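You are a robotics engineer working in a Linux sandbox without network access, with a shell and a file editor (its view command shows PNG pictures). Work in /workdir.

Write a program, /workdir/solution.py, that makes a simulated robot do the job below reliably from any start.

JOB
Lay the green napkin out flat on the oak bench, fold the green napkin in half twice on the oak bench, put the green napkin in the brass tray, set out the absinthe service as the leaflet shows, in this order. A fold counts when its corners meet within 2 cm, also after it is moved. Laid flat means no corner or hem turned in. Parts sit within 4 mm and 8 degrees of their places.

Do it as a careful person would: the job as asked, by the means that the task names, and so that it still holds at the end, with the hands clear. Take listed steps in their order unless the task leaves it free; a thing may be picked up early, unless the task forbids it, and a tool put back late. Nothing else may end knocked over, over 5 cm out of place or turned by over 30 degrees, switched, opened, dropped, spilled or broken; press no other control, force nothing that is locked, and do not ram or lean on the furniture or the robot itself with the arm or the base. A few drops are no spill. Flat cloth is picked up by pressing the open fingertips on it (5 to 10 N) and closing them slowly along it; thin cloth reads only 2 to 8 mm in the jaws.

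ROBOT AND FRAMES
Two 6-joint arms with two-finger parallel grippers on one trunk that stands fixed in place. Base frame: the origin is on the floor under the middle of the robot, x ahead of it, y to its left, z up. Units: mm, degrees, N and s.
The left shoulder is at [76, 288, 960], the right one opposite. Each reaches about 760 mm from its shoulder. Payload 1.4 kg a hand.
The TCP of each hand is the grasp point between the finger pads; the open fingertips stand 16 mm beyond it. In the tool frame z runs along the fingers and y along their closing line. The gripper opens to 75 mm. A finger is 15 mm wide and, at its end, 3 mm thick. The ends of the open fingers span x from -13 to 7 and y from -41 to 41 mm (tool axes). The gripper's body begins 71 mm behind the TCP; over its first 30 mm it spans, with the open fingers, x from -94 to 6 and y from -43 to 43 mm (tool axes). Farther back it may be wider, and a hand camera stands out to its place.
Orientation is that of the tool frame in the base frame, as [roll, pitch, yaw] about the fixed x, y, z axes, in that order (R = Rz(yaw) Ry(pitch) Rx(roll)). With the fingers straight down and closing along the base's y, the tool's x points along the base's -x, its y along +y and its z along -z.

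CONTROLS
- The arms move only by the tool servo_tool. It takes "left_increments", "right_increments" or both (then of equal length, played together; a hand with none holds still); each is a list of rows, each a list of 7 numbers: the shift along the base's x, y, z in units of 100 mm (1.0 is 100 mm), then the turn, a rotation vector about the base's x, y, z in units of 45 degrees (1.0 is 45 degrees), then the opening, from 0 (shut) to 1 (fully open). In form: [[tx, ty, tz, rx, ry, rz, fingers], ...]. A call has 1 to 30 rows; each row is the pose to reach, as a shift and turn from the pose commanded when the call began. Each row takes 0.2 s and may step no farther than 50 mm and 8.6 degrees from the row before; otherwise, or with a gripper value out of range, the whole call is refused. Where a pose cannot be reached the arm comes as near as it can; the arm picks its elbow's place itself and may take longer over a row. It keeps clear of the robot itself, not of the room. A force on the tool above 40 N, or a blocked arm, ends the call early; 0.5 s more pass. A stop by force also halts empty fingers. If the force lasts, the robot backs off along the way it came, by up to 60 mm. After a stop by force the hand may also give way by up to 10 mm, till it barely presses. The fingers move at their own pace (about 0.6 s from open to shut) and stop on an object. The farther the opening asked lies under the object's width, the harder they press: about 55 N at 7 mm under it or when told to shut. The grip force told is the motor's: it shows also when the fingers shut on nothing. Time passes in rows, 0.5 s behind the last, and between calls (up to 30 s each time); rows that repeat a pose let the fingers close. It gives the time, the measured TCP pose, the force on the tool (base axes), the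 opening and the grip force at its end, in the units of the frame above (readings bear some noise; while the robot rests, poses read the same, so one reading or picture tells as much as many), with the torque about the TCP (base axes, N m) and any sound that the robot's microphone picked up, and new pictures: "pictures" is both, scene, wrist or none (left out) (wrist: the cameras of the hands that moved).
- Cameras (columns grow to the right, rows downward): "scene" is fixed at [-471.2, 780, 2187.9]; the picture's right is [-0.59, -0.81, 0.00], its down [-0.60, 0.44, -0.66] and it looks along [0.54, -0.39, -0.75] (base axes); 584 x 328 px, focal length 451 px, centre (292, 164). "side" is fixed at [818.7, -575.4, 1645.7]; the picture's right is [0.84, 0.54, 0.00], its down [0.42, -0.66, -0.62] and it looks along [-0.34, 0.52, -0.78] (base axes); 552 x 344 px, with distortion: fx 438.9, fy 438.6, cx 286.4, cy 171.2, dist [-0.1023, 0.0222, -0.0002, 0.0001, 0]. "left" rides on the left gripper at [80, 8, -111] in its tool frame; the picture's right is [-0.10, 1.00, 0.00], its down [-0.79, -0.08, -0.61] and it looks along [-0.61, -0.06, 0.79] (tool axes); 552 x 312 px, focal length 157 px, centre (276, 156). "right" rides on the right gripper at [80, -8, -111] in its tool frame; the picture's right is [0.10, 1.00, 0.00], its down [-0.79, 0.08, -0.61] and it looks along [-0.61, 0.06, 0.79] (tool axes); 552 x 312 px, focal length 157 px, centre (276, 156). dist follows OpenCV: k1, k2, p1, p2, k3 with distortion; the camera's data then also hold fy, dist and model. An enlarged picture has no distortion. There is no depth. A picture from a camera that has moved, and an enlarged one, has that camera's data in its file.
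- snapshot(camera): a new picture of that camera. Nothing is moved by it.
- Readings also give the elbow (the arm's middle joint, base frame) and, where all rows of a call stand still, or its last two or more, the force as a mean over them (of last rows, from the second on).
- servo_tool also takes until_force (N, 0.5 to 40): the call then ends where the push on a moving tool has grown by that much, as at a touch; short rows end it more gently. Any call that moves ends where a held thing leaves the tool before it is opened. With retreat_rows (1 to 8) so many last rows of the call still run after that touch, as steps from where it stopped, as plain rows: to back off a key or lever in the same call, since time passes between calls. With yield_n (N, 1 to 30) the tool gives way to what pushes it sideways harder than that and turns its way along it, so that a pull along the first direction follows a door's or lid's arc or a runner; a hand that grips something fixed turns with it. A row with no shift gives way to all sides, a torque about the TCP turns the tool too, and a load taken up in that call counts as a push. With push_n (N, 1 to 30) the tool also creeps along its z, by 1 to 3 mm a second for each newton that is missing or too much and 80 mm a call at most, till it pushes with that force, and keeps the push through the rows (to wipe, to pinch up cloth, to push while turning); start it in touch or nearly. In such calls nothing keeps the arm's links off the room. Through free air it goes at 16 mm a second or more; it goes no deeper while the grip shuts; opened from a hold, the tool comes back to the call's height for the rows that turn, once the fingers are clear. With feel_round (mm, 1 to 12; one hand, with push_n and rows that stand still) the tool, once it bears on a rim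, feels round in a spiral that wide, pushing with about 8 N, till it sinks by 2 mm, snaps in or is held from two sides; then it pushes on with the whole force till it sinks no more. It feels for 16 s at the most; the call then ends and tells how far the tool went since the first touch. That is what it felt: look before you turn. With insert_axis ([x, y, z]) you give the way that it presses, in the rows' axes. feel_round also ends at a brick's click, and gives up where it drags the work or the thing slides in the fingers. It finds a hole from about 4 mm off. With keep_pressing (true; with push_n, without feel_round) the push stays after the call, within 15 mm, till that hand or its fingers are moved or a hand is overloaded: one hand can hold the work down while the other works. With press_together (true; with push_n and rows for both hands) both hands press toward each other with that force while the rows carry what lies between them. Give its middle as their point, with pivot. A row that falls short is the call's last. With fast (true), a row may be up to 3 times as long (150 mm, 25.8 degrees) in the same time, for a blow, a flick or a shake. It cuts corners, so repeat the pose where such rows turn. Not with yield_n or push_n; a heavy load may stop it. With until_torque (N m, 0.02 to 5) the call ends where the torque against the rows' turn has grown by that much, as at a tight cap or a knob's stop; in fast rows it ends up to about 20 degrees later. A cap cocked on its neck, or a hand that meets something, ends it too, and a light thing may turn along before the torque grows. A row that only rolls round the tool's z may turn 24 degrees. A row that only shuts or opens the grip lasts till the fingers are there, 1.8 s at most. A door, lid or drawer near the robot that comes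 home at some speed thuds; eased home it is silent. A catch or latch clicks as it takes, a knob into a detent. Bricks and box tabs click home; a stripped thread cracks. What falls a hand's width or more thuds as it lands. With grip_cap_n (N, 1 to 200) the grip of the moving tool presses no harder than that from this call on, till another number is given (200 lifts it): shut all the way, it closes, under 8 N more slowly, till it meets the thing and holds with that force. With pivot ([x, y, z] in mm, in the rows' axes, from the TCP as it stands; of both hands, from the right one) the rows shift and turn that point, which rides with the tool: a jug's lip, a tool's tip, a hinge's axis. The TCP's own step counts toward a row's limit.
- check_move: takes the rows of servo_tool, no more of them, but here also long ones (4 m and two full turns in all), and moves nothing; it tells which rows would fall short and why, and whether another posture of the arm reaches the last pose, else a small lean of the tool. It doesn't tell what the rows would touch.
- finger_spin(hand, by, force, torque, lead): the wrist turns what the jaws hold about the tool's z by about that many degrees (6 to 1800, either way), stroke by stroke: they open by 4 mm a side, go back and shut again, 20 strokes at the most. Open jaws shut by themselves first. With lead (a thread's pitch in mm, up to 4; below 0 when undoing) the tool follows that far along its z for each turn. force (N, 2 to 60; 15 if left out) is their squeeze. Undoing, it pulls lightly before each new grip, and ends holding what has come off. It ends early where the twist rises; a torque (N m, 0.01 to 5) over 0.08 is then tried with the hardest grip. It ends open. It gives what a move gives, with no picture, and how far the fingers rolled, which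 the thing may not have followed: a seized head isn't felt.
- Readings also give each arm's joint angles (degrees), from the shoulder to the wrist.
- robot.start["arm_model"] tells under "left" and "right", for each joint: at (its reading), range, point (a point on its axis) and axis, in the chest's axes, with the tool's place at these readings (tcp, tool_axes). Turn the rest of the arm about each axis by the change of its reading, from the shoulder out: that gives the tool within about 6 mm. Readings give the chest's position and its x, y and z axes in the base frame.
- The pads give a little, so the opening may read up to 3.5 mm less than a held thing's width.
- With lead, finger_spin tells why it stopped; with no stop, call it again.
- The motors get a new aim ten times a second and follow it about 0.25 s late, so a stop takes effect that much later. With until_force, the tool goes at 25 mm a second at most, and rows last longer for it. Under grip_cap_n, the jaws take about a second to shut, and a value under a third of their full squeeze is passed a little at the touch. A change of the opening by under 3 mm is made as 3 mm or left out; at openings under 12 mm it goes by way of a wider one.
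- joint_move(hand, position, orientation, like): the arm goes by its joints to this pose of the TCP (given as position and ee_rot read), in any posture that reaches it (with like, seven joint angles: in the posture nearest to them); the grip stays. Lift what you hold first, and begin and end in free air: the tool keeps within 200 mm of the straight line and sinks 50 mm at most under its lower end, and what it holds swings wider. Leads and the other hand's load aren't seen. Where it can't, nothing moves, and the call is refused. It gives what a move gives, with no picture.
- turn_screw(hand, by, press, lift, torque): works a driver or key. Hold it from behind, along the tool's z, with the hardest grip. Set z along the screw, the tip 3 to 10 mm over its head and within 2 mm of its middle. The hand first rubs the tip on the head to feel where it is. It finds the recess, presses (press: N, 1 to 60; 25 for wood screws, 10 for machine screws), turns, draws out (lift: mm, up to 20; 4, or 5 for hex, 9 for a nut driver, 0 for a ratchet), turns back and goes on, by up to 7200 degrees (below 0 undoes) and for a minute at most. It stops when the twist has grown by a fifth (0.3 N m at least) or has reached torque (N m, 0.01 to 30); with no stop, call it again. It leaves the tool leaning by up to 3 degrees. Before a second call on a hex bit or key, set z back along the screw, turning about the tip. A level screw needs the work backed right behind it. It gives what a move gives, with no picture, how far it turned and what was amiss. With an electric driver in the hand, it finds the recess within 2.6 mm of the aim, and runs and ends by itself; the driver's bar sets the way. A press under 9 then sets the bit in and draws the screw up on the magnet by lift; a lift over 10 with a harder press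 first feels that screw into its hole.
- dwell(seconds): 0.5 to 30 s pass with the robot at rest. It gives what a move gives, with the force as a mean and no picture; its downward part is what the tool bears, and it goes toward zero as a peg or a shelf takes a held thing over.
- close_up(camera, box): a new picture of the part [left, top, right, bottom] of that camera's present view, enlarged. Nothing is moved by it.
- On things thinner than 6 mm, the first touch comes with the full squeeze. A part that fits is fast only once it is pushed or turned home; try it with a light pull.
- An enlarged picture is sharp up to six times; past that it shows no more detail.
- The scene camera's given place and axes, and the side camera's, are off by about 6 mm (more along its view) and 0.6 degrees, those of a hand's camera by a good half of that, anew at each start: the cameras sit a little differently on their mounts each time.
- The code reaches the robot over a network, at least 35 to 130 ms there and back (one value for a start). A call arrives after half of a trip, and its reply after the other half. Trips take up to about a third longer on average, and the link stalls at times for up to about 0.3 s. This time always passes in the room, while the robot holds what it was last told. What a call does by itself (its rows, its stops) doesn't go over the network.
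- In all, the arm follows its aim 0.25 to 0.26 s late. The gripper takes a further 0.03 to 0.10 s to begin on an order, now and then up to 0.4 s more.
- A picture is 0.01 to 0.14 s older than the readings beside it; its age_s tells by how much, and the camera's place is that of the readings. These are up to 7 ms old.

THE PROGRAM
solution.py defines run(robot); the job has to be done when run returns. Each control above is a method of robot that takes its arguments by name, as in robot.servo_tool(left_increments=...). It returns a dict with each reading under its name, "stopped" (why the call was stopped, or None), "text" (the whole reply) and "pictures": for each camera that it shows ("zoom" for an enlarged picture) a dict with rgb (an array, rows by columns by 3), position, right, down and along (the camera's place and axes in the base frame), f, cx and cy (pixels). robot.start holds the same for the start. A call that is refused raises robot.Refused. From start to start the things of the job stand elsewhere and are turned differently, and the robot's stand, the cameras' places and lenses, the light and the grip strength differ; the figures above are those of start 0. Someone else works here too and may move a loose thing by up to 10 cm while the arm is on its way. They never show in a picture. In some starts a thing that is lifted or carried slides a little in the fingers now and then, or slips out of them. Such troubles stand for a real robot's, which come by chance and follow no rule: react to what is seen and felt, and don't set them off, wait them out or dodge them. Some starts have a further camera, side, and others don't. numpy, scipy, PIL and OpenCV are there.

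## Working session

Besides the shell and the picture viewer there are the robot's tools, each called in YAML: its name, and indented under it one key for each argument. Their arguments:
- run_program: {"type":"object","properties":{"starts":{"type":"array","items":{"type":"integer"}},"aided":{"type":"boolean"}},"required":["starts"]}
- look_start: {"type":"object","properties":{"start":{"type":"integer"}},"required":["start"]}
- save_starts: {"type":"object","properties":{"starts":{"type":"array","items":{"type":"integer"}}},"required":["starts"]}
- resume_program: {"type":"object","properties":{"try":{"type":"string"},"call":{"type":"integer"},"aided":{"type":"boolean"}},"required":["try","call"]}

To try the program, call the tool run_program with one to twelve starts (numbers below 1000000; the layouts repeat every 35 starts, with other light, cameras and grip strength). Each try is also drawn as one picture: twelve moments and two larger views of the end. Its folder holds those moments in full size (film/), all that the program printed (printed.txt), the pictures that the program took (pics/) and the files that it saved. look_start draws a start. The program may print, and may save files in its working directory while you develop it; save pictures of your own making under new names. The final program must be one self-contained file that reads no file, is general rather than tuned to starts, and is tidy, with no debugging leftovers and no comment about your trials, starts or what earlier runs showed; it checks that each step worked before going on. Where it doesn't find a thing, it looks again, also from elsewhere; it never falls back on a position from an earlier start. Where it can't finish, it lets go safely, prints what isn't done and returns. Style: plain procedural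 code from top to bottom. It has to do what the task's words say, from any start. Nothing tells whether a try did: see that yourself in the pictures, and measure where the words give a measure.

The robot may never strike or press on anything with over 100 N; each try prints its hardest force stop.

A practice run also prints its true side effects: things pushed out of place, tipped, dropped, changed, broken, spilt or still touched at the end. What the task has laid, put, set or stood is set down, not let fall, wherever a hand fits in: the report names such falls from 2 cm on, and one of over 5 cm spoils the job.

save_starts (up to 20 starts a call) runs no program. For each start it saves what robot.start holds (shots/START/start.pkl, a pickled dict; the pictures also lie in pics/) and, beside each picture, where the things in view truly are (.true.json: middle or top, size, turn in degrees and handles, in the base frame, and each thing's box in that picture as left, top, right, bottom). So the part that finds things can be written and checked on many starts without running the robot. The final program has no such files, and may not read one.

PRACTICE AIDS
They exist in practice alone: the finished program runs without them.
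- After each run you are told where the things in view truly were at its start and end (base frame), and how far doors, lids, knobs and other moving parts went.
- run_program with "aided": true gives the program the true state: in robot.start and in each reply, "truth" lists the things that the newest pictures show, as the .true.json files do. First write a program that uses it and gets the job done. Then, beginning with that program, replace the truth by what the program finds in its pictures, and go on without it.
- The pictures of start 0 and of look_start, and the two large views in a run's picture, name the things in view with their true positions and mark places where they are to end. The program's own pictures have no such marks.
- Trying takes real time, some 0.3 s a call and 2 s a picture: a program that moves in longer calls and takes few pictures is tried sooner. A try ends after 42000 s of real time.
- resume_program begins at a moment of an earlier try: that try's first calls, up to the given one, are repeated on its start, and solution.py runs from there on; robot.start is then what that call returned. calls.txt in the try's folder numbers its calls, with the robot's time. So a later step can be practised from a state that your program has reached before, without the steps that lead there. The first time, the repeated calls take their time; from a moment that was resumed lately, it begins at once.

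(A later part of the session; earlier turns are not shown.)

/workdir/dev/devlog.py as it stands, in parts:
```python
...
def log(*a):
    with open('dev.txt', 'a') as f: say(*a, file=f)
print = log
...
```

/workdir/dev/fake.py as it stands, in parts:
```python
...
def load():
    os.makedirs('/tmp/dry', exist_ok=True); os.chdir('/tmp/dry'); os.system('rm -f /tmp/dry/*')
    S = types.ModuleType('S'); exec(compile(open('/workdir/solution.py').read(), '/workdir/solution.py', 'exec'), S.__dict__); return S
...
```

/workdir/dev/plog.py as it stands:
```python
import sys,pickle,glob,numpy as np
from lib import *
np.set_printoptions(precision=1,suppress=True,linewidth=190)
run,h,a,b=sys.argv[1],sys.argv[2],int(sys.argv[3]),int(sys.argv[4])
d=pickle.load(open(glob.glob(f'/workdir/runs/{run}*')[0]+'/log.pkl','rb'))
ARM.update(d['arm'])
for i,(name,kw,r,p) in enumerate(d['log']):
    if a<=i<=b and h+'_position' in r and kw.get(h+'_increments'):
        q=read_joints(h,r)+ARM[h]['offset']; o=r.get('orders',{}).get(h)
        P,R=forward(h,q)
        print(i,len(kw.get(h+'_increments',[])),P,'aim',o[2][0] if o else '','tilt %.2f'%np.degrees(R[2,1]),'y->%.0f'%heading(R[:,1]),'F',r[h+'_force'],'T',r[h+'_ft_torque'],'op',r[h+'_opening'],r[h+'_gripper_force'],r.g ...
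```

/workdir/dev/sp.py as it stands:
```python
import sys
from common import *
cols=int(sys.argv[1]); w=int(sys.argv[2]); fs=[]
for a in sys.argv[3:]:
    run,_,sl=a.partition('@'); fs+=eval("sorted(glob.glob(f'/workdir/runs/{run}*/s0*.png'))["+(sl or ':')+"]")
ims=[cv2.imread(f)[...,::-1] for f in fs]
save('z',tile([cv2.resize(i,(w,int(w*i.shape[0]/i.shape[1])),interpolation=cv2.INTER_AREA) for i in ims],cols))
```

```bash
cd /workdir/dev; rm -f ../view/z.png; python sp.py 3 440 086_start210@7:10 086_start229@5:8 086_start238@13:16 086_start224@12:15 086_start211@10:13; for r in 210 229 238 224 211 212 219 241; do echo $r; grep -B0 -E 'flat\?' ../runs/086_start$r/dev.txt | tail -1; grep -E '^before|moved|hems|^strip|^quarter' ../runs/086_start$r/dev.txt | cut -c1-140 | tr '\n' ';' | sed 's/   */ /g'; echo; done
```

```text
210
   flat? 1.002 [[236.0, -77.0], [613.0, -71.0], [615.0, 301.0], [247.0, 300.0]] [3. 3. 4. 2.] [377. 376. 373. 368.] [2.1, 1.9, 2.7, 2.2]
before #238 [[249, 295, 736], [238, -78, 736], [614, -80, 736], [623, 289, 736]] 0.98 744.0; hems left [186.6 185.5]; hems right [187.2 192.7]; hems left [170.4 168.5]; hems right [169. 172.8]; moved [ 17. 19. -22. -17.]; moved [ 14. 24. -25. -21.] [1.8, 8.1];strip #258 [[504, 298, 736], [453, -51, 736], [504, -59, 736], [505, 314, 736]] 0.49 767.0;quarter #269 [[501, -41, 739], [451, -53, 736], [503, -61, 737], [500, -51, 745]] 0.26 762.0;
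229
   flat? 0.949 [[252.0, 17.0], [615.0, 22.0], [629.0, 395.0], [260.0, 380.0]] [4. 4. 5. 1.] [363. 363. 374. 369.] [3.4, 6.2, 6.9, 5.4]
before #198 [[260, 388, 740], [257, 19, 736], [623, 25, 736], [633, 395, 738]] 0.96 743.0; hems left [179.1 190.6]; hems right [179.8 188. ]; hems left [175.7 161.5]; hems right [166.6 168.3]; moved [ 19. 11. -20. -15.]; hems left [157.5 150.5]; hems right [156. 156.2]; moved [ 34. 22. -33. -26.]; moved [ 33. 25. -65. -33.] [2.5, 2.2];strip #228 [[495, 403, 736], [507, 26, 736], [492, 21, 737], [503, 397, 739]] 0.45 764.0;quarter #239 [[499, 50, 741], [487, 15, 736], [473, 11, 736], [495, 51, 736]] 0.25 760.0;
238
   flat? 0.976 [[241.0, -78.0], [612.0, -78.0], [615.0, 291.0], [249.0, 289.0]] [2. 4. 3. 4.] [367. 371. 369. 366.] [3.1, 4.8, 2.7, 2.0]
before #352 [[253, 297, 736], [248, -79, 736], [617, -75, 738], [619, 296, 736]] 0.97 742.0; hems left [182.6 181.2]; hems right [183. 192.5]; hems left [173.4 161.3]; hems right [171.9 174.2]; moved [ 19. 15. -18. -11.]; hems left [153.5 151. ]; hems right [167.5 154.6]; moved [ 35. 31. -20. -23.]; moved [ 37. 30. -49. -30.] [2.0, 2.0];strip #382 [[492, 309, 738], [501, -54, 736], [508, -61, 736], [494, 313, 740]] 0.47 774.0;quarter #393 [[509, -38, 737], [495, -63, 736], [502, -70, 736], [507, -44, 737]] 0.26 760.0;
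224
   flat? 0.968 [[252.0, 10.0], [621.0, 3.0], [612.0, 372.0], [245.0, 377.0]] [5. 1. 5. 5.] [367. 369. 370. 367.] [3.1, 4.5, 8.8, 10.0]
before #345 [[251, 378, 736], [251, 11, 736], [621, -5, 740], [618, 366, 736]] 0.98 751.0; hems left [184.8 177.6]; hems right [189.7 188.8]; hems left [170. 162.5]; hems right [171.5 176.1]; moved [ 21. 12. -20. -9.]; moved [ 18. 15. -20. -15.] [1.9, 1.9];strip #365 [[498, 391, 740], [496, 17, 743], [498, 12, 748], [501, 384, 738]] 0.49 762.0;quarter #376 [[505, 32, 739], [495, 18, 743], [497, 14, 748], [504, 38, 739]] 0.26 756.0;
211
   flat? 0.982 [[244.0, -73.0], [618.0, -61.0], [612.0, 304.0], [243.0, 297.0]] [3. 6. 1. 2.] [370. 374. 365. 369.] [3.0, 4.6, 3.9, 3.0]
before #311 [[238, 305, 736], [239, -73, 736], [615, -64, 738], [610, 311, 738]] 1.0 742.0; hems left [182. 183.8]; hems right [187.2 189.9]; hems left [165.8 164. ]; hems right [171.4 171.6]; moved [ 23. 20. -15. -11.]; moved [ 20. 19. -21. -17.] [1.9, 1.9];strip #331 [[492, 319, 737], [500, -58, 736], [500, -56, 739], [492, 320, 738]] 0.5 762.0;quarter #342 [[501, -40, 738], [495, -60, 736], [494, -58, 739], [501, -39, 737]] 0.27 753.0;
212
   flat? 0.976 [[249.0, -56.0], [620.0, -60.0], [614.0, 310.0], [243.0, 314.0]] [2. 4. 2. 4.] [370. 371. 370. 372.] [2.4, 3.3, 1.3, 3.5]
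before #333 [[246, 313, 736], [252, -59, 737], [626, -62, 736], [618, 311, 737]] 0.98 751.0; hems left [182.3 181.6]; hems right [186.6 188.7]; hems left [167.2 161.1]; hems right [173.5 168.5]; moved [ 21. 19. -16. -16.]; moved [ 32. 15. -20. -14.] [1.9, 1.9];strip #353 [[489, 333, 736], [505, -44, 736], [506, -51, 736], [503, 326, 738]] 0.5 761.0;quarter #364 [[494, -46, 739], [504, -45, 736], [504, -52, 737], [507, -39, 737]] 0.27 753.0;
219
   flat? 0.996 [[237.0, -26.0], [609.0, -23.0], [616.0, 348.0], [244.0, 347.0]] [4. 3. 2. 3.] [373. 372. 370. 372.] [2.9, 5.2, 8.0, 4.9]
before #197 [[246, 345, 736], [234, -29, 736], [610, -36, 736], [620, 337, 736]] 1.0 741.0; hems left [183.5 186.5]; hems right [193.3 193. ]; hems left [172. 166.]; hems right [177.6 175.4]; moved [ 18. 17. -19. -17.]; moved [ 15. 18. -20. -19.] [1.8, 1.8];strip #217 [[499, 359, 738], [490, -18, 736], [496, -14, 736], [499, 362, 739]] 0.5 761.0;quarter #228 [[499, -5, 738], [489, -17, 736], [494, -14, 737], [498, -5, 737]] 0.26 751.0;
241
   flat? 0.981 [[244.0, -76.0], [614.0, -77.0], [613.0, 289.0], [243.0, 298.0]] [7. 3. 1. 3.] [374. 370. 366. 370.] [2.6, 4.1, 2.4, 1.7]
before #325 [[246, 296, 736], [250, -72, 744], [617, -82, 740], [620, 286, 737]] 0.97 748.0; hems left [189.8 185. ]; hems right [190.5 187.4]; hems left [171.1 168.4]; hems right [175.5 175.5]; moved [ 20. 18. -15. -17.]; moved [ 20. 18. -20. -18.] [1.9, 1.6];strip #347 [[485, 308, 753], [502, -60, 736], [502, -66, 744], [491, 305, 752]] 0.49 760.0;quarter #358 [[505, -55, 740], [501, -60, 736], [500, -67, 744], [502, -52, 739]] 0.26 751.0;
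```

View /workdir/view/z.png

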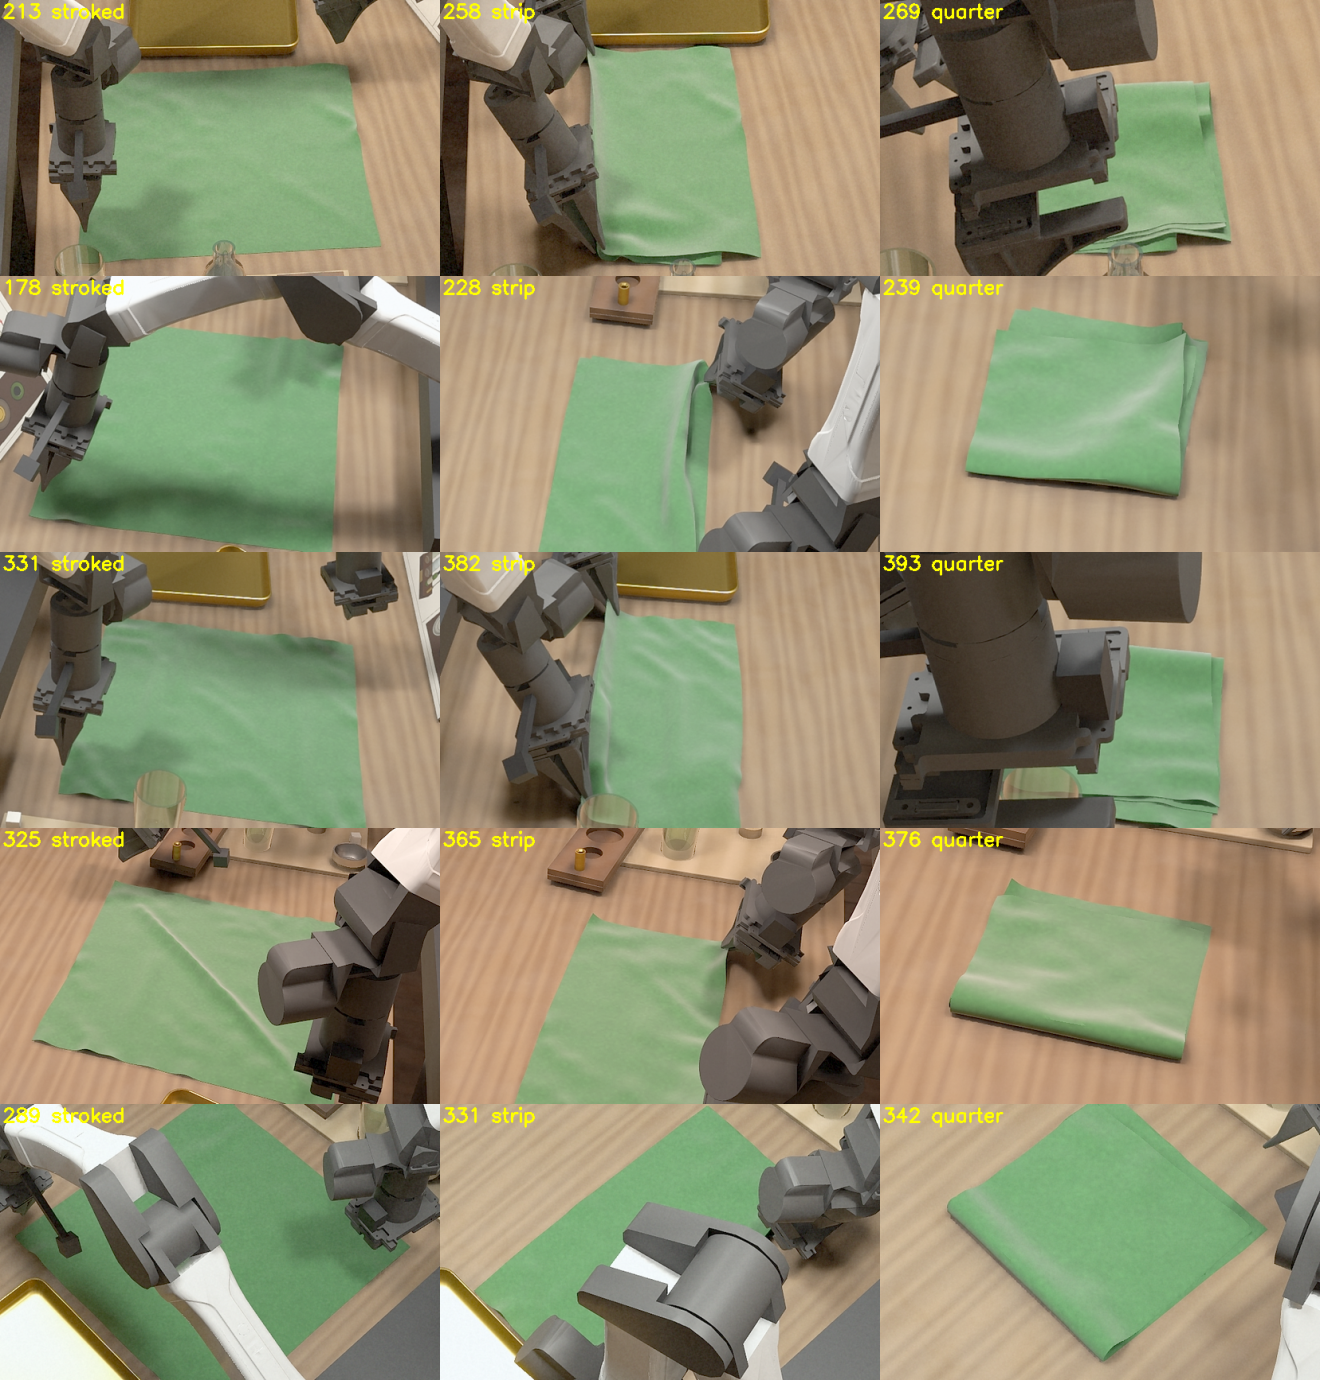

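```bash
cd /workdir/dev; for r in 217 223 233 235 212; do echo "--$r"; grep -E 'pass|bite|stroke |flat\?|^taut|^free|^stroked|!!' ../runs/086_start$r/dev.txt | sed -E 's/ (left|right) lean[^]]*\]//g; s/\.0\b//g; s/, /,/g; s/  +/ /g' | awk '!s[$0]++' | cut -c1-150; done; cat ov.py; for r in 217 223 233 235; do ls ../runs/086_start$r | grep '^[so]0' | tr '\n' ' '; echo; done
```

```text
--217
 flat? 0.155 [[439,58],[507,43],[559,215],[503,244]] [7. 8. 2. 7.] [197. 70. 179. 63.] [10,10,10,10]
== pass 60 heap 1 0
 bite 0 False
taut 343 #119 [[340,85,790],[361,-25,1015],[453,255,967],[424,368,968]] 0.24 1089
taut 254 #146 [[387,277,1048],[387,35,1069],[421,30,807],[424,323,838]] 0.17 1135
free #161 [[249,334,736],[230,-17,738],[591,5,736],[518,320,736]] 0.8 774
 flat? 0.78 [[237,-11],[586,35],[540,332],[248,328]] [6. 6. 7. 6.] [339. 352. 301. 292.] [3.9,10,10,10]
== pass 90 pair -1 11.120000000000001
taut 230 #205 [[413,296,814],[353,-28,835],[380,31,1083],[387,273,1055]] 0.13 1130
free #216 [[310,322,736],[287,-30,738],[608,-27,739],[579,311,736]] 0.82 769
 flat? 0.797 [[296,-21],[609,-5],[587,331],[298,310]] [5. 4. 8. 7.] [331. 314. 337. 289.] [4.6,6.8,10,10]
== pass 40 pair 1 10
taut 255 #261 [[415,302,1078],[392,39,1108],[427,43,820],[477,346,893]] 0.18 1155
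free #276 [[244,348,741],[242,-17,736],[579,16,738],[505,333,736]] 0.72 774
 flat? 0.691 [[247,-4],[581,40],[500,333],[242,343]] [5. 3. 4. 6.] [347. 337. 304. 259.] [5.1,1.6,10,10]
--223
 flat? 0.15 [[383,-57],[473,-73],[497,89],[425,132]] [6. 3. 7. 6.] [193. 91. 164. 83.] [10,10,10,10]
== pass 60 heap 1 0
 bite 1.4 True
taut 369 #95 [[337,-84,804],[396,-187,1015],[427,92,946],[398,246,916]] 0.23 1079
taut 261 #122 [[404,168,1082],[417,-133,1071],[430,-164,813],[415,192,812]] 0.13 1128
free #133 [[240,201,741],[236,-167,736],[588,-161,736],[577,202,736]] 0.9 759
 flat? 0.892 [[235,-169],[582,-153],[569,202],[237,195]] [4. 2. 0. 1.] [364. 347. 355. 332.] [3.4,5.1,6.2,5.9]
 stroke 2 [-1. 16.] 14 [ 42. -24.]
stroked #162 [[245,214,736],[248,-159,736],[617,-172,736],[604,191,736]] 0.94 752
 flat? 0.938 [[248,-160],[614,-170],[595,193],[241,212]] [4. 6. 1. 4.] [372. 366. 364. 355.] [4.3,5.8,5.5,2.7]
 stroke 11 [28. 18.] 2 [-11. -17.]
stroked #191 [[246,201,736],[240,-175,736],[617,-179,736],[624,194,737]] 1 741
 flat? 0.995 [[240,-175],[614,-176],[610,195],[243,198]] [4. 5. 8. 1.] [373. 374. 371. 367.] [4.9,5.6,10,1.4]
== pass 90 pair -1 10.949660598976473
taut 307 #240 [[370,208,807],[356,-161,806],[384,-137,1084],[392,184,1061]] 0.12 1124
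free #251 [[252,233,736],[260,-142,736],[613,-134,736],[620,242,736]] 0.96 751
 flat? 0.95 [[259,-142],[607,-123],[592,222],[249,230]] [4. 0. 8. 2.] [372. 348. 345. 343.] [4,7.8,10,2.2]
 stroke 11 [-12. -20.] 14 [ 17. -54.]
stroked #279 [[249,208,736],[270,-159,736],[633,-164,745],[622,199,736]] 0.93 754
 flat? 0.933 [[270,-159],[625,-151],[613,202],[244,209]] [3. 7. 1. 3.] [368. 355. 354. 369.] [3.1,10,4,3.7]
 stroke 11 [10. 8.] 2 [-33. -17.]
stroked #308 [[249,203,736],[242,-172,736],[618,-180,739],[624,196,736]] 1 740
 flat? 0.994 [[241,-173],[615,-176],[610,196],[243,201]] [4. 3. 8. 3.] [374. 374. 372. 367.] [4.8,7.1,10,2.1]
== pass 40 pair 1 4.77735201858321
taut 304 #357 [[420,175,1106],[407,-142,1108],[420,-197,839],[418,176,820]] 0.18 1147
free #368 [[268,226,736],[250,-146,737],[541,-181,740],[584,185,736]] 0.81 756
 flat? 0.805 [[252,-138],[538,-174],[575,184],[263,227]] [2. 0. 2. 4.] [366. 288. 360. 315.] [4.1,2,4.9,4.4]
--233
 flat? 0.156 [[437,36],[543,18],[555,188],[494,226]] [6. 3. 7. 1.] [199. 108. 171. 71.] [10,9.7,10,10]
== pass 60 heap 1 0
 bite 1.7 True
taut 329 #112 [[341,46,788],[379,-53,1017],[422,216,929],[411,327,911]] 0.23 1075
taut 283 #140 [[394,288,1092],[405,-9,1071],[435,-44,799],[453,297,823]] 0.13 1130
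free #155 [[257,290,736],[239,-67,736],[567,-76,736],[551,294,741]] 0.8 756
 flat? 0.792 [[240,-69],[562,-79],[546,278],[267,276]] [3. 5. 6. 5.] [346. 322. 357. 279.] [3.4,3.6,10,10]
== pass 90 pair -1 12.128443673210704
taut 276 #191 [[307,214,821],[381,-50,818],[376,-19,1091],[417,275,1078]] 0.13 1139
free #202 [[261,288,736],[308,-78,736],[581,-74,736],[612,286,738]] 0.8 755
 flat? 0.799 [[309,-81],[578,-78],[610,283],[266,284]] [4. 6. 2. 1.] [368. 268. 362. 344.] [2.2,8.7,9.2,9.5]
== pass 40 pair 1 9.474324426071234
taut 301 #250 [[385,288,1088],[396,-14,1083],[444,-64,806],[445,280,805]] 0.13 1134
free #261 [[289,290,736],[246,-72,736],[550,-104,736],[580,262,739]] 0.81 760
 flat? 0.802 [[249,-65],[541,-98],[577,258],[293,277]] [0. 7. 1. 6.] [345. 294. 358. 285.] [9.2,10,8.9,10]
--235
 flat? 0.15 [[473,-16],[572,-30],[596,132],[524,175]] [1. 4. 7. 3.] [198. 100. 164. 84.] [8.1,10,10,10]
== pass 60 heap 1 0
 bite 1.4 True
taut 352 #116 [[352,-122,898],[369,-138,1023],[416,146,910],[384,245,910]] 0.19 1093
!! call 127 None ['left hand out of reach,approached as far as the arm can: row 7 (row 7: the arm would meet the other arm; short by 17 mm and 6 degre
taut 165 #143 [[417,132,1057],[401,-20,1089],[404,10,842],[410,172,892]] 0.13 1161
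free #158 [[251,210,741],[271,-100,736],[499,-8,736],[524,168,736]] 0.51 778
!! call 166 None ['left hand out of reach,approached as far as the arm can: row 12 (row 12: joint 4 at its end (1 is at the shoulder); short by 6 mm a
 flat? 0.48 [[255,-103],[534,-11],[520,194],[253,208]] [12. 7. 7. 3.] [311. 293. 206. 267.] [6.3,10,10,9.3]
== pass 90 heap 1 0
 bite 0 False
taut 352 #221 [[367,61,817],[399,-127,1020],[444,73,894],[414,253,1057]] 0.3 1087
taut 284 #248 [[419,231,1093],[416,-94,1079],[418,-126,840],[393,183,820]] 0.15 1136
free #259 [[274,237,736],[288,-123,741],[586,-79,736],[551,200,736]] 0.7 765
 flat? 0.68 [[282,-109],[575,-80],[544,223],[280,229]] [6. 0. 6. 7.] [338. 294. 305. 264.] [10,3.9,10,10]
== pass 40 pair -1 12.733163053395753
taut 221 #294 [[332,113,797],[381,-93,801],[414,-50,1094],[407,189,1050]] 0.12 1130
free #305 [[291,252,736],[282,-108,736],[606,-137,736],[626,230,736]] 0.83 761
 flat? 0.822 [[274,-104],[598,-137],[621,223],[293,238]] [4. 4. 5. 7.] [342. 325. 361. 328.] [4.7,5.1,6.1,10]
 stroke 14 [17. 23.] 2 [-24. -37.]
stroked #331 [[304,239,736],[278,-119,736],[641,-120,736],[656,253,736]] 0.91 763
 flat? 0.9 [[270,-117],[631,-124],[641,243],[306,226]] [5. 5. 8. 7.] [345. 362. 367. 336.] [5,2.9,10,10]
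 stroke 2 [-56. 20.] 17 [ 6. -17.]
stroked #358 [[259,265,736],[259,-98,736],[622,-104,736],[613,263,736]] 0.88 763
 flat? 0.874 [[251,-95],[609,-108],[606,265],[252,268]] [5. 3. 6. 9.] [363. 357. 373. 354.] [4.8,3.1,3.5,7.2]
--212
 flat? 0.152 [[427,38],[527,27],[537,218],[478,230]] [1. 5. 4. 6.] [199. 101. 191. 60.] [9.1,10,10,10]
== pass 60 heap 1 0
 bite 1.5 True
taut 373 #96 [[342,44,794],[362,-68,1014],[417,202,927],[361,356,915]] 0.22 1080
taut 279 #124 [[407,281,1090],[396,-3,1067],[445,-36,808],[435,317,821]] 0.12 1131
free #135 [[256,312,736],[237,-49,737],[597,-20,736],[552,330,739]] 0.84 756
 flat? 0.834 [[234,-51],[589,-18],[547,329],[253,316]] [5. 3. 2. 6.] [367. 357. 350. 294.] [3.3,2.5,1.7,5.2]
 stroke 4 [-17. 2.] 19 [ 34. -51.]
stroked #164 [[249,307,736],[255,-56,736],[628,-70,736],[602,301,738]] 0.93 753
 flat? 0.933 [[252,-56],[622,-68],[596,298],[246,308]] [3. 5. 1. 4.] [364. 370. 367. 350.] [2.4,4,2.2,3.9]
 stroke 11 [28. 19.] 6 [-16. -13.]
stroked #193 [[249,308,736],[244,-66,736],[620,-71,736],[623,305,738]] 1 741
 flat? 0.999 [[242,-66],[614,-71],[612,297],[247,306]] [3. 4. 7. 3.] [372. 372. 368. 365.] [2.1,3.5,10,2.3]
== pass 90 pair 1 2.27978114980786
taut 306 #242 [[422,292,1095],[404,-24,1094],[456,-35,812],[435,333,835]] 0.19 1136
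free #253 [[257,343,742],[255,-31,737],[620,-33,736],[570,338,743]] 0.89 760
 flat? 0.892 [[257,-25],[616,-31],[563,339],[252,344]] [3. 2. 5. 6.] [369. 359. 374. 311.] [3.8,1.8,6.7,5.7]
 stroke 11 [ 60. -22.] 8 [-20. -45.]
stroked #282 [[257,314,738],[244,-60,737],[618,-62,736],[630,310,738]] 0.98 742
 flat? 0.992 [[241,-58],[612,-61],[618,303],[254,313]] [3. 3. 7. 3.] [371. 371. 364. 365.] [2.8,2.6,10,2.7]
 stroke 4 [-17. 4.] 19 [11. -9.]
stroked #310 [[246,313,736],[252,-59,737],[626,-62,736],[618,311,737]] 0.98 751
 flat? 0.976 [[249,-56],[620,-60],[614,310],[243,314]] [2. 4. 2. 4.] [370. 371. 370. 372.] [2.4,3.3,1.3,3.5]
import sys
from common import *
cols=int(sys.argv[1]); sc=float(sys.argv[2]); fs=[]
for a in sys.argv[3:]:
    run,_,sl=a.partition('@'); L=sorted(glob.glob(f'/workdir/runs/{run}*/o0*.png')); r=eval("L["+sl+"]") if ':' in sl else [L[int(k)] for k in sl.split(',')] if sl else L; fs+=r
ims=[cv2.imread(f)[...,::-1] for f in fs]
save('z',tile([cv2.resize(i,None,fx=sc,fy=sc,interpolation=cv2.INTER_AREA) for i in ims],cols))
o0036.png o0073.png o0101.png o0130.png o0179.png o0234.png o0294.png s0093.png s0124.png s0146.png s0149.png s0161.png s0205.png s0208.png s0216.png s0261.png s0264.png s0276.png 
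o0036.png o0062.png o0076.png o0106.png o0153.png o0182.png o0211.png o0271.png o0299.png o0328.png o0389.png s0070.png s0100.png s0122.png s0125.png s0133.png s0162.png s0191.png s0240.png s0243.png s0251.png s0279.png s0308.png s0357.png s0360.png s0368.png 
o0036.png o0079.png o0095.png o0123.png o0174.png o0221.png o0280.png s0087.png s0117.png s0140.png s0143.png s0155.png s0191.png s0194.png s0202.png s0250.png s0253.png s0261.png 
o0036.png o0072.png o0087.png o0126.png o0177.png o0203.png o0231.png o0279.png o0323.png o0350.png o0377.png s0080.png s0120.png s0143.png s0146.png s0158.png s0197.png s0225.png s0248.png s0251.png s0259.png s0294.png s0297.png s0305.png s0331.png s0358.png 
```

```bash
cd /workdir/dev; rm -f ../view/z.png; python ov.py 4 0.9 086_start217@4,5,6 086_start223@6 086_start233@4,5,6 086_start223@10 086_start235@8,9,10 086_start212@6
```

```text
(no output)
```

View /workdir/view/z.png

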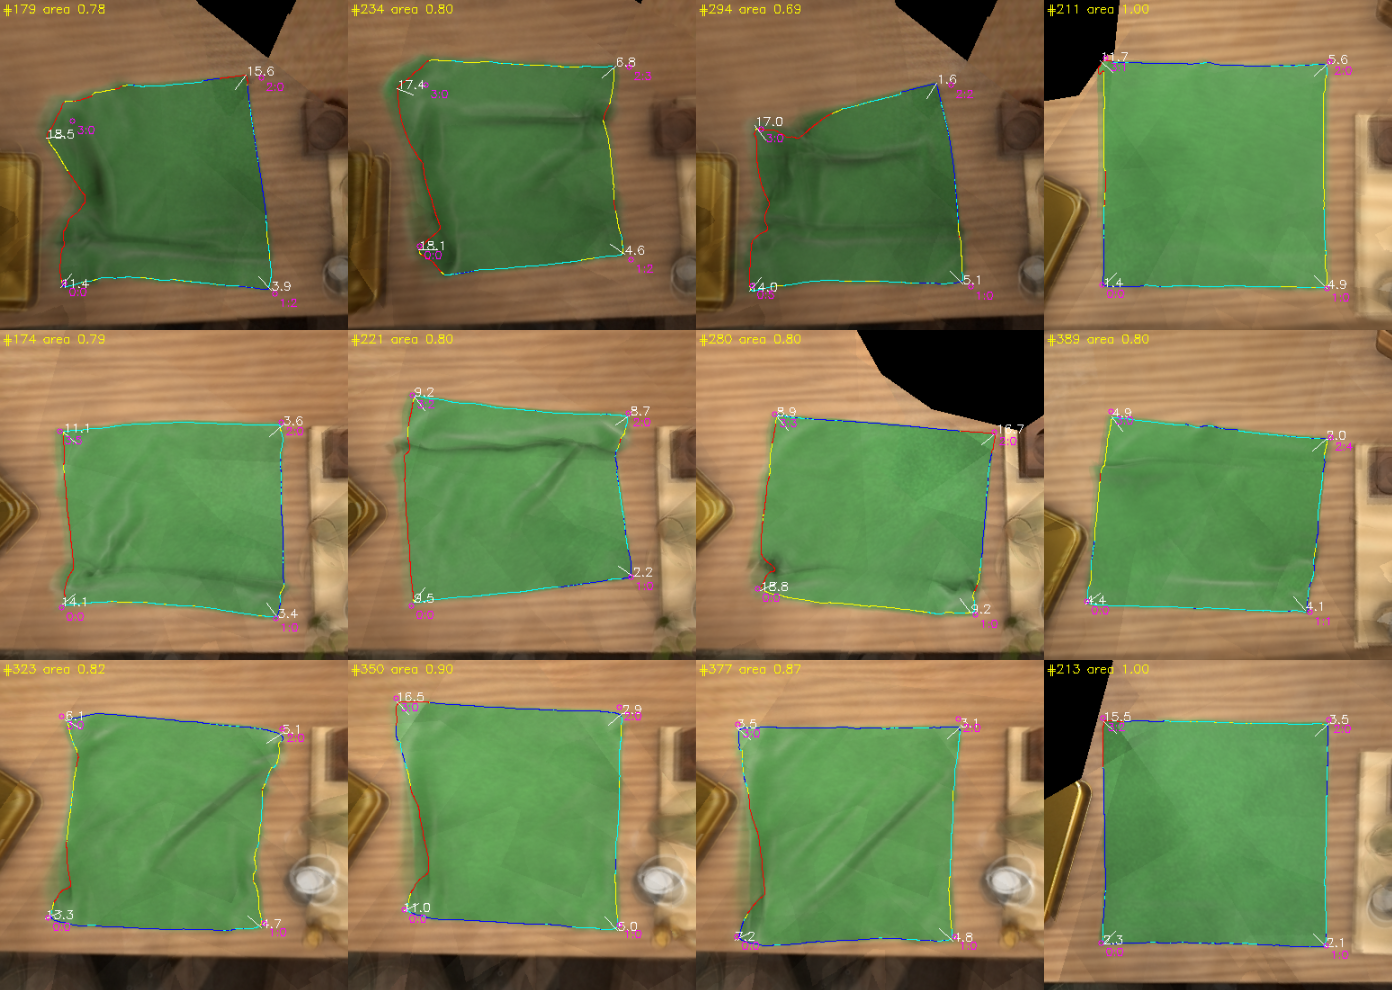

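```bash
cd /workdir/dev; python plog.py 086_start210 right 243 260 | cut -c1-170; for r in 211 212 219 241 210 238 224 229; do echo "--$r"; sed -n '/^quarter/,$p' ../runs/086_start$r/dev.txt | grep -E 'quarter\?|tray|tow ' | sed -E 's/\.0\b//g; s/, /,/g; s/  +/ /g; s/([0-9]\.[0-9])[0-9]+/\1/g' | head -7 | cut -c1-120 | tr '\n' ';'; echo; done; cat src/20_cam.py | sed -n '1,110p'
```

```text
243 8 [422.4 -52.8 759.3] aim [422.2 -55.8 755.5] tilt -0.20 y->179 F [0.2, -1.4, 0.6] T [-0.03, 0.0, 0.02] op 49.9 0.1 
244 6 [423.7 -51.9 757.3] aim [422.2 -55.8 752.5] tilt -0.57 y->179 F [0.0, 0.4, 7.8] T [0.05, 0.17, 0.0] op 49.9 0.1 
245 10 [423.1 -53.1 757.1] aim [422.2 -55.8 752.5] tilt -0.40 y->179 F [0.6, 0.1, 7.0] T [0.05, 0.0, 0.0] op 13.3 1.7 
249 6 [422.4 -54.8 758.4] aim [422.2 -55.8 754.5] tilt -0.16 y->179 F [0.5, 0.3, 2.2] T [0.02, 0.02, 0.0] op 13.5 1.0 
250 6 [422.  -53.9 759.5] aim [422.2 -55.8 756.5] tilt -0.04 y->179 F [1.7, 0.0, 0.8] T [0.04, 0.01, 0.02] op 13.3 1.0 
251 4 [421.6 -54.1 759.6] aim [422.2 -55.8 756.5] tilt 0.11 y->179 F [1.2, 1.2, -0.2] T [-0.02, -0.02, 0.03] op 10.4 9.2 
252 4 [420.3 -55.  759.7] aim [422.2 -55.8 756.5] tilt 0.26 y->179 F [2.4, 0.5, -1.0] T [0.0, 0.03, 0.02] op 8.1 19.4 
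253 4 [420.3 -55.  759.7] aim [422.2 -55.8 756.5] tilt 0.26 y->179 F [2.5, 2.4, 0.2] T [-0.03, 0.01, 0.03] op 8.1 19.1 
254 6 [422.6 -54.6 765.7] aim [422.2 -55.8 764.5] tilt -0.30 y->179 F [0.5, 0.1, -1.0] T [0.08, 0.01, 0.05] op 8.1 18.9 
256 30 [450.1 -36.6 857.7] aim [322.8 -36.5 763. ] tilt -10.46 y->-179 F [2.2, 2.8, -1.8] T [-0.04, -0.01, 0.03] op 8.1 19.2 
257 14 [324.3 -32.3 765.1] aim [322.8 -36.5 763. ] tilt -23.70 y->-179 F [-0.3, -2.0, 0.2] T [-0.05, 0.0, -0.01] op 8.1 18.6 
260 6 [322.1 -35.5 768.2] aim [322.8 -36.5 769. ] tilt -23.19 y->-179 F [0.1, 1.4, -1.0] T [0.03, 0.05, 0.03] op 46.0 0.1 
--211
 quarter? [192. 187.] [7. 3. 8. 4.] 0.9; tray [413. 453. 757.] 0.5 0.5; tow 135.5 [118. 83. 78. 81. 91. 107.] [[329,111],[388,253],[423,366],[436,449],[427,504],[394,529],[339,525]];tray #375 [[432,324,766],[427,306,776],[424,313,779],[433,325,765]] 0.2 779; in tray? [140. 171.]; quarter? [196. 205.] [20. 2. 23. 10.] 0.8; tray [413. 450. 757.] -0.5 0.4;
--212
 quarter? [191. 190.] [6. 5. 2. 6.] 0.9; tray [426. 475. 757.] 73.5 0.6; tow 118.5 [119. 81. 73. 77. 87. 103.] [[334,123],[403,234],[448,330],[468,411],[462,477],[432,529],[377,566]];tray #398 [[519,383,742],[521,379,740],[518,374,740],[523,385,741]] 0.2 758; in tray? [117. 114.]; quarter? [190. 189.] [ 3. 8. 7. 18.] 0.9; tray [426. 480. 757.] 74 0.6;
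--219
 quarter? [189. 192.] [7. 8. 2. 4.] 0.9; tray [410. 527. 757.] 81.5 0.5; tow 126.5 [117. 81. 75. 80. 90. 108.] [[331,163],[398,296],[440,405],[456,492],[446,554],[410,594],[348,610]];tray #263 [[490,420,742],[483,411,740],[485,414,741],[489,420,741]] 0.2 756; in tray? [ 97. 102.]; quarter? [187. 193.] [ 4. 7. 4. 14.] 0.9; tray [411. 527. 757.] 81.5 0.5;
--241
 quarter? [190. 194.] [ 7. 10. 6. 2.] 0.9; tray [422. 470. 757.] 69 0.6; tow 114 [122. 84. 74. 77. 87. 101.] [[326,105],[394,208],[439,300],[460,382],[457,453],[430,514],[380,564]];tray #391 [[481,347,744],[477,341,740],[471,338,747],[478,350,743]] 0.2 753; in tray? [102. 98.]; quarter? [190. 191.] [11. 6. 6. 5.] 0.9; tray [422. 471. 757.] 69 0.6;
--210
 quarter? [195. 189.] [15. 12. 9. 3.] 0.9; tray [431. 458. 757.] 86.5 0.5; tow 131.5 [118. 80. 75. 78. 88. 105.] [[330,109],[398,251],[441,365],[460,450],[453,507],[420,535],[363,535]];tray #302 [[497,354,742],[479,329,740],[494,333,740],[490,341,748]] 0.2 765; in tray? [118. 120.]; quarter? [198. 191.] [16. 16. 9. 17.] 0.9; tray [431. 459. 757.] 87 0.5;
--238
 quarter? [203. 186.] [11. 8. 3. 18.] 0.9; tray [362. 474. 757.] 3.5 0.6; tow 138.5 [118. 86. 83. 88. 99. 117.] [[333,95],[378,252],[401,376],[404,466],[385,525],[346,550],[285,542]];tray #427 [[471,429,741],[460,393,740],[468,393,740],[469,422,741]] 0.2 767; in tray? [102. 112.]; quarter? [188. 205.] [28. 8. 9. 6.] 0.9; tray [358. 475. 757.] 3.5 0.5;
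--224
 quarter? [187. 192.] [4. 4. 8. 4.] 0.9; tray [330. 557. 757.] 76 0.6; tow 121 [123. 95. 88. 91. 99. 111.] [[333,189],[367,290],[383,381],[383,462],[364,533],[329,594],[277,645]]; put_in_tray(shape); slide_tray(see_tray(JOB['tray'][0]),JOB['home'][0]); stand_back('left'); say('home',spread(spy('hom; File "solution.py",line 1604,in put_in_tray; say('tow',spread(spy('tray',middle,180)),end='; '); mark('towed') #dev;
--229
 quarter? [199. 178.] [ 6. 11. 11. 14.] 0.9; tray [333. 569. 757.] 60 0.5; tow 105 [121. 100. 93. 93. 96. 101.] [[337,190],[353,275],[361,357],[361,438],[351,517],[333,594],[306,668]]; put_in_tray(shape); slide_tray(see_tray(JOB['tray'][0]),JOB['home'][0]); stand_back('left'); say('home',spread(spy('hom; File "solution.py",line 1604,in put_in_tray; say('tow',spread(spy('tray',middle,180)),end='; '); mark('towed') #dev;
# ---------------------------------------------------------------- cameras

def camera_axes(picture):
    return turn(turn_of(np.stack([picture["right"], picture["down"], picture["along"]], 1)))


def camera_pose(hand, q, mount_error):
    place, axes = forward(hand, q)
    shift, spin = ARM[hand]["mount"]
    return place + (axes @ (shift + mount_error[..., :3])[..., None])[..., 0], axes @ turn(mount_error[..., 3:]) @ spin


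def view_of(hand, picture):
    """A picture of a hand's camera, taken at rest, with its true pose."""
    arm, other = ARM[hand], other_hand(hand)
    return update_view(dict(hand=hand, q=true_joints(hand) - arm["offset"], play=np.zeros(6), rgb=picture["rgb"], f=picture["f"],
                            opening=arm["opening"], centre=np.array([picture["cx"], picture["cy"]]) - 0.5, other=balls(other, *tool(other))))


def look(hand, points=None):
    """A picture from a hand, enlarged to just show these points if some are given."""
    robot = JOB["robot"]
    if points is None:
        return view_of(hand, robot.snapshot(camera=hand)["pictures"][hand])
    f, size = ARM[hand]["lens"]
    place, axes = camera_pose(hand, true_joints(hand), ARM[hand]["mount_error"])
    pixels = project(dict(place=place, axes=axes, f=f, centre=size / 2), points)
    half = np.clip(np.ptp(pixels, axis=0) / 2, size / 12, size / 2)
    middle = np.clip((pixels.min(0) + pixels.max(0)) / 2, half, size - half)
    return view_of(hand, robot.close_up(camera=hand, box=[*(middle - half).tolist(), *(middle + half).tolist()])["pictures"]["zoom"])


def project(view, points):
    local = (np.asarray(points, float) - view["place"]) @ view["axes"]
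    return view["centre"] + view["f"] * local[..., :2] / np.maximum(local[..., 2:], 1.0)


def rays(view, pixels):
    flat = (np.asarray(pixels, float) - view["centre"]) / view["f"]
    return unit(np.concatenate([flat, np.ones_like(flat[..., :1])], -1)) @ view["axes"].T


def on_level(view, pixels, z):
    """Where the rays of these pixels meet the level z."""
    ray = rays(view, pixels)
    return view["place"] + ray * (z - view["place"][2]) / np.minimum(ray[..., 2:], -1e-3)


def sample(image, pixels, outside=0):
    """The image's values at pixel places, of any shape."""
    flat = np.clip(pixels, -10, 4000).reshape(-1, 2).astype(np.float32)
    padded = np.concatenate([flat, np.zeros((-len(flat) % 512, 2), np.float32)]).reshape(-1, 512, 2)
    values = cv2.remap(image, padded, None, cv2.INTER_LINEAR, borderValue=(outside,) * 4)
    return values.reshape(-1, *image.shape[2:])[:len(flat)].reshape(*pixels.shape[:-1], *image.shape[2:])


def hidden(view):
    """The mask of the pixels that the camera's own gripper or the other arm covers."""
    place, axes = view["tool"]
    mask = np.zeros(view["rgb"].shape[:2], np.uint8)
    half = view["opening"] / 2
    solids = [[(x, y, z) for x in (-96, 8) for y in (-50, 50) for z in (-60, -112)],
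              [(x, y, z) for x in (-80, -8) for y in (-36, 36) for z in (-100, -160)]]
    for side in (-1, 1):
        solids.append([(x, side * (half + y), z) for xs, ys, z in (((-16, 10), (-3, 6), 19), ((-90, 8), (-3, 30), -55), ((-90, 8), (-3, 30), -72))
                       for x in xs for y in ys])
    for solid in solids:
        pixels = np.clip(project(view, place + np.array(solid, float) @ axes.T), -3000, 3000)
        cv2.fillConvexPoly(mask, cv2.convexHull(pixels.round().astype(np.int32)), 1)
    for ball in view.get("other", []):
        ray = ball[:3] - view["place"]
        if ray @ view["axes"][:, 2] > ball[3]:
            rim = ball[:3] + 1.1 * ball[3] * unit(np.cross(ray, along(np.arange(0, 360, 30)) @ view["axes"].T))
            cv2.fillConvexPoly(mask, np.clip(project(view, rim), -3000, 3000).round().astype(np.int32), 1)
    return mask > 0


# ---------------------------------------------------------------- calibration

CALIBRATION_POSES = [(12, 24, 78, 78, 60, 31), (10, 2, 105, 62, 58, 25), (-7, -7, 97, 81, 58, -30), (10, 24, 87, 45, 60, -95),
                     (-9, -7, 83, 80, 60, -110), (28, -34, 108, 63, 89, -99), (42, -13, 132, 52, 118, -98), (30, 24, 82, 76, 115, -60),
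                     (38, 3, 101, 60, 120, 29), (28, 40, 62, 70, 115, 45), (-15, 35, 70, 80, 60, 108), (9, -9, 125, 40, 70, 72)]


def level_grid(low, high, cell, z):
    """Points of a level, indexed [x, y]."""
    x, y = np.meshgrid(np.arange(low[0], high[0], cell), np.arange(low[1], high[1], cell), indexing="ij")
    return np.stack([x, y, np.full_like(x, z)], -1)


def seen(view, points):
    """Which of these points lie in the picture, and not behind the hand."""
    if "clear" not in view:
        view["clear"] = (~hidden(view)).astype(np.uint8) * 255
    return (sample(view["clear"], project(view, points)) > 250) & ((points - view["place"]) @ view["axes"][:, 2] > 10)


def blur(image, sigma, weight=None):
    if weight is None:
        return cv2.GaussianBlur(image.astype(np.float32), (0, 0), sigma)
    total = np.maximum(blur(weight, sigma), 1e-4)
    if image.ndim == 3:
        weight, total = weight[..., None], total[..., None]
    return blur(image * weight, sigma) / total


def grain(view, grid):
    """The bench as seen from straight above with only its fine pattern left, and where that holds."""
    colour = sample(view["rgb"].astype(np.float32), project(view, grid))
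    valid = seen(view, grid) & (length(grid - view["place"]) < 2.6 * (view["place"][2] - BENCH))
```

```bash
cd /workdir/dev; cat > moved.py <<'E'
import sys, pickle, numpy as np
for run in sys.argv[1:]:
    L=pickle.load(open(f'/workdir/runs/{run}/log.pkl','rb')); last={}
    for n,e in enumerate(L['log']):
        for t in e[2].get('truth',[]):
            if 'centre' in t and t['name'] not in ('green napkin','brass tray'):
                c=np.array(t['centre'])
                if t['name'] in last and np.linalg.norm(c-last[t['name']][1])>1.5: print(run,t['name'],last[t['name']],n,c)
                last[t['name']]=n,c
E
python moved.py 086_start212 086_start224; python plog.py 086_start212 right 154 165 | cut -c1-110;  python plog.py 086_start212 right 300 311 | cut -c1-110; grep -h 'stroke ' ../runs/086_start212/dev.txt | cut -c1-220
```

```text
086_start212 walnut serving plank (155, array([ 516., -253.,  766.])) 156 [ 505. -281.  766.]
086_start224 teal t-shirt (43, array([583., 744., 783.])) 44 [583. 750. 783.]
086_start224 wash basket (43, array([605., 752., 785.])) 44 [606. 757. 785.]
086_start224 teal t-shirt (52, array([583., 750., 783.])) 53 [583. 752. 783.]
154 13 [ 525.9 -160.3  926.1] aim [ 522.9 -158.4  919. ] tilt -0.04 y->-10 F [1.2, -0.1, 0.1] T [-0.03, 0.02, 
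156 30 [541.  -26.1 814.2] aim [549.4   4.5 810.7] tilt -19.82 y->-159 F [-3.3, -2.1, 0.3] T [0.02, 0.03, 0.04
157 8 [551.    7.  816.7] aim [549.4   4.5 810.7] tilt -21.50 y->-134 F [-2.8, -1.6, 1.0] T [0.03, 0.05, 0.0] 
158 7 [551.8   7.6 768.5] aim [549.4   4.5 762.7] tilt -21.67 y->-134 F [0.3, -1.0, 0.1] T [0.03, 0.06, -0.01]
159 8 [571.7  -8.5 760.5] aim [569.3 -10.7 755.7] tilt -21.41 y->-134 F [-3.1, -2.4, 0.6] T [0.02, -0.03, -0.0
160 6 [571.7  -9.  756.6] aim [569.3 -10.7 750.7] tilt -21.37 y->-134 F [-3.4, -2.5, 4.8] T [0.07, 0.05, 0.03]
161 14 [604.1 -51.8 756.3] aim [603.7 -62.  750.7] tilt -22.22 y->-133 F [-4.2, -0.9, 5.0] T [0.08, 0.01, -0.0
162 6 [606.7 -57.6 757.5] aim [603.7 -62.  752.7] tilt -22.01 y->-134 F [-2.7, -0.7, 1.5] T [0.05, -0.05, 0.03
163 8 [608.  -64.5 807.8] aim [603.7 -62.  800.7] tilt -21.52 y->-134 F [-0.5, -0.3, -0.2] T [-0.01, 0.01, 0.0
165 23 [ 332.8 -330.1 1013.3] aim [ 330. -330. 1010.] tilt 0.17 y->90 F [1.8, 0.8, 0.5] T [-0.03, 0.01, 0.04] 
301 13 [ 520.8 -154.4  923.4] aim [ 519.1 -153.5  918.9] tilt -0.71 y->-10 F [-0.2, -0.4, 1.1] T [-0.06, 0.02,
303 20 [577.4 -32.5 815.1] aim [577.2 -33.2 810.7] tilt 17.50 y->85 F [-2.6, -2.2, 0.4] T [0.0, 0.04, 0.01] op
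304 7 [579.9 -29.5 771.6] aim [577.2 -33.2 762.7] tilt 17.97 y->85 F [0.2, -0.4, 0.5] T [-0.06, 0.01, -0.04] o
305 8 [596.9 -50.1 760.5] aim [594.7 -51.  755.7] tilt 18.23 y->85 F [-3.7, -2.1, 0.5] T [0.01, -0.06, -0.04] 
306 6 [597.2 -51.1 756.8] aim [594.7 -51.  750.7] tilt 17.92 y->84 F [-3.0, -1.0, 5.1] T [0.01, -0.01, 0.05] o
307 8 [604.7 -52.7 756.8] aim [606.2 -60.1 750.7] tilt 18.76 y->86 F [-4.6, -1.0, 5.2] T [0.0, -0.05, -0.01] o
308 6 [606.2 -53.5 758. ] aim [606.2 -60.1 752.7] tilt 18.45 y->85 F [-2.4, -0.7, 2.7] T [0.05, 0.04, -0.02] o
309 8 [609.6 -60.4 807.1] aim [606.2 -60.1 800.7] tilt 17.68 y->85 F [-0.4, 0.6, 0.1] T [0.01, -0.02, 0.01] op
311 17 [ 332.7 -332.2 1013.5] aim [ 330. -330. 1010.] tilt -0.40 y->90 F [1.7, 0.0, 0.2] T [0.03, -0.05, -0.03
   stroke 4 [-17.   2.] left lean 0 body->-180 cam->110 q=[ 10.  18. 146.  16.  90. -59.] 19 [ 34. -51.] right lean 22 body->-150 cam->-46 q=[  34.   66.   61.   31.   92. -101.]
   stroke 11 [28. 19.] left lean 12 body->178 cam->74 q=[   7.   57.   75.   36.   91. -100.] 6 [-16. -13.] right lean 0 body->-180 cam->-94 q=[ 55.  39. 109.  32.  90. -31.]
   stroke 11 [ 60. -22.] left lean 12 body->-177 cam->78 q=[   3.   51.   86.   30.   91. -100.] 8 [-20. -45.] right lean 0 body->-180 cam->-91 q=[ 57.  43. 100.  37.  90. -31.]
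   stroke 4 [-17.   4.] left lean 0 body->-180 cam->110 q=[ 11.  18. 146.  16.  90. -59.] 19 [11. -9.] right lean 32 body->-155 cam->166 q=[23. 67. 58. 23. 89. 33.]
```

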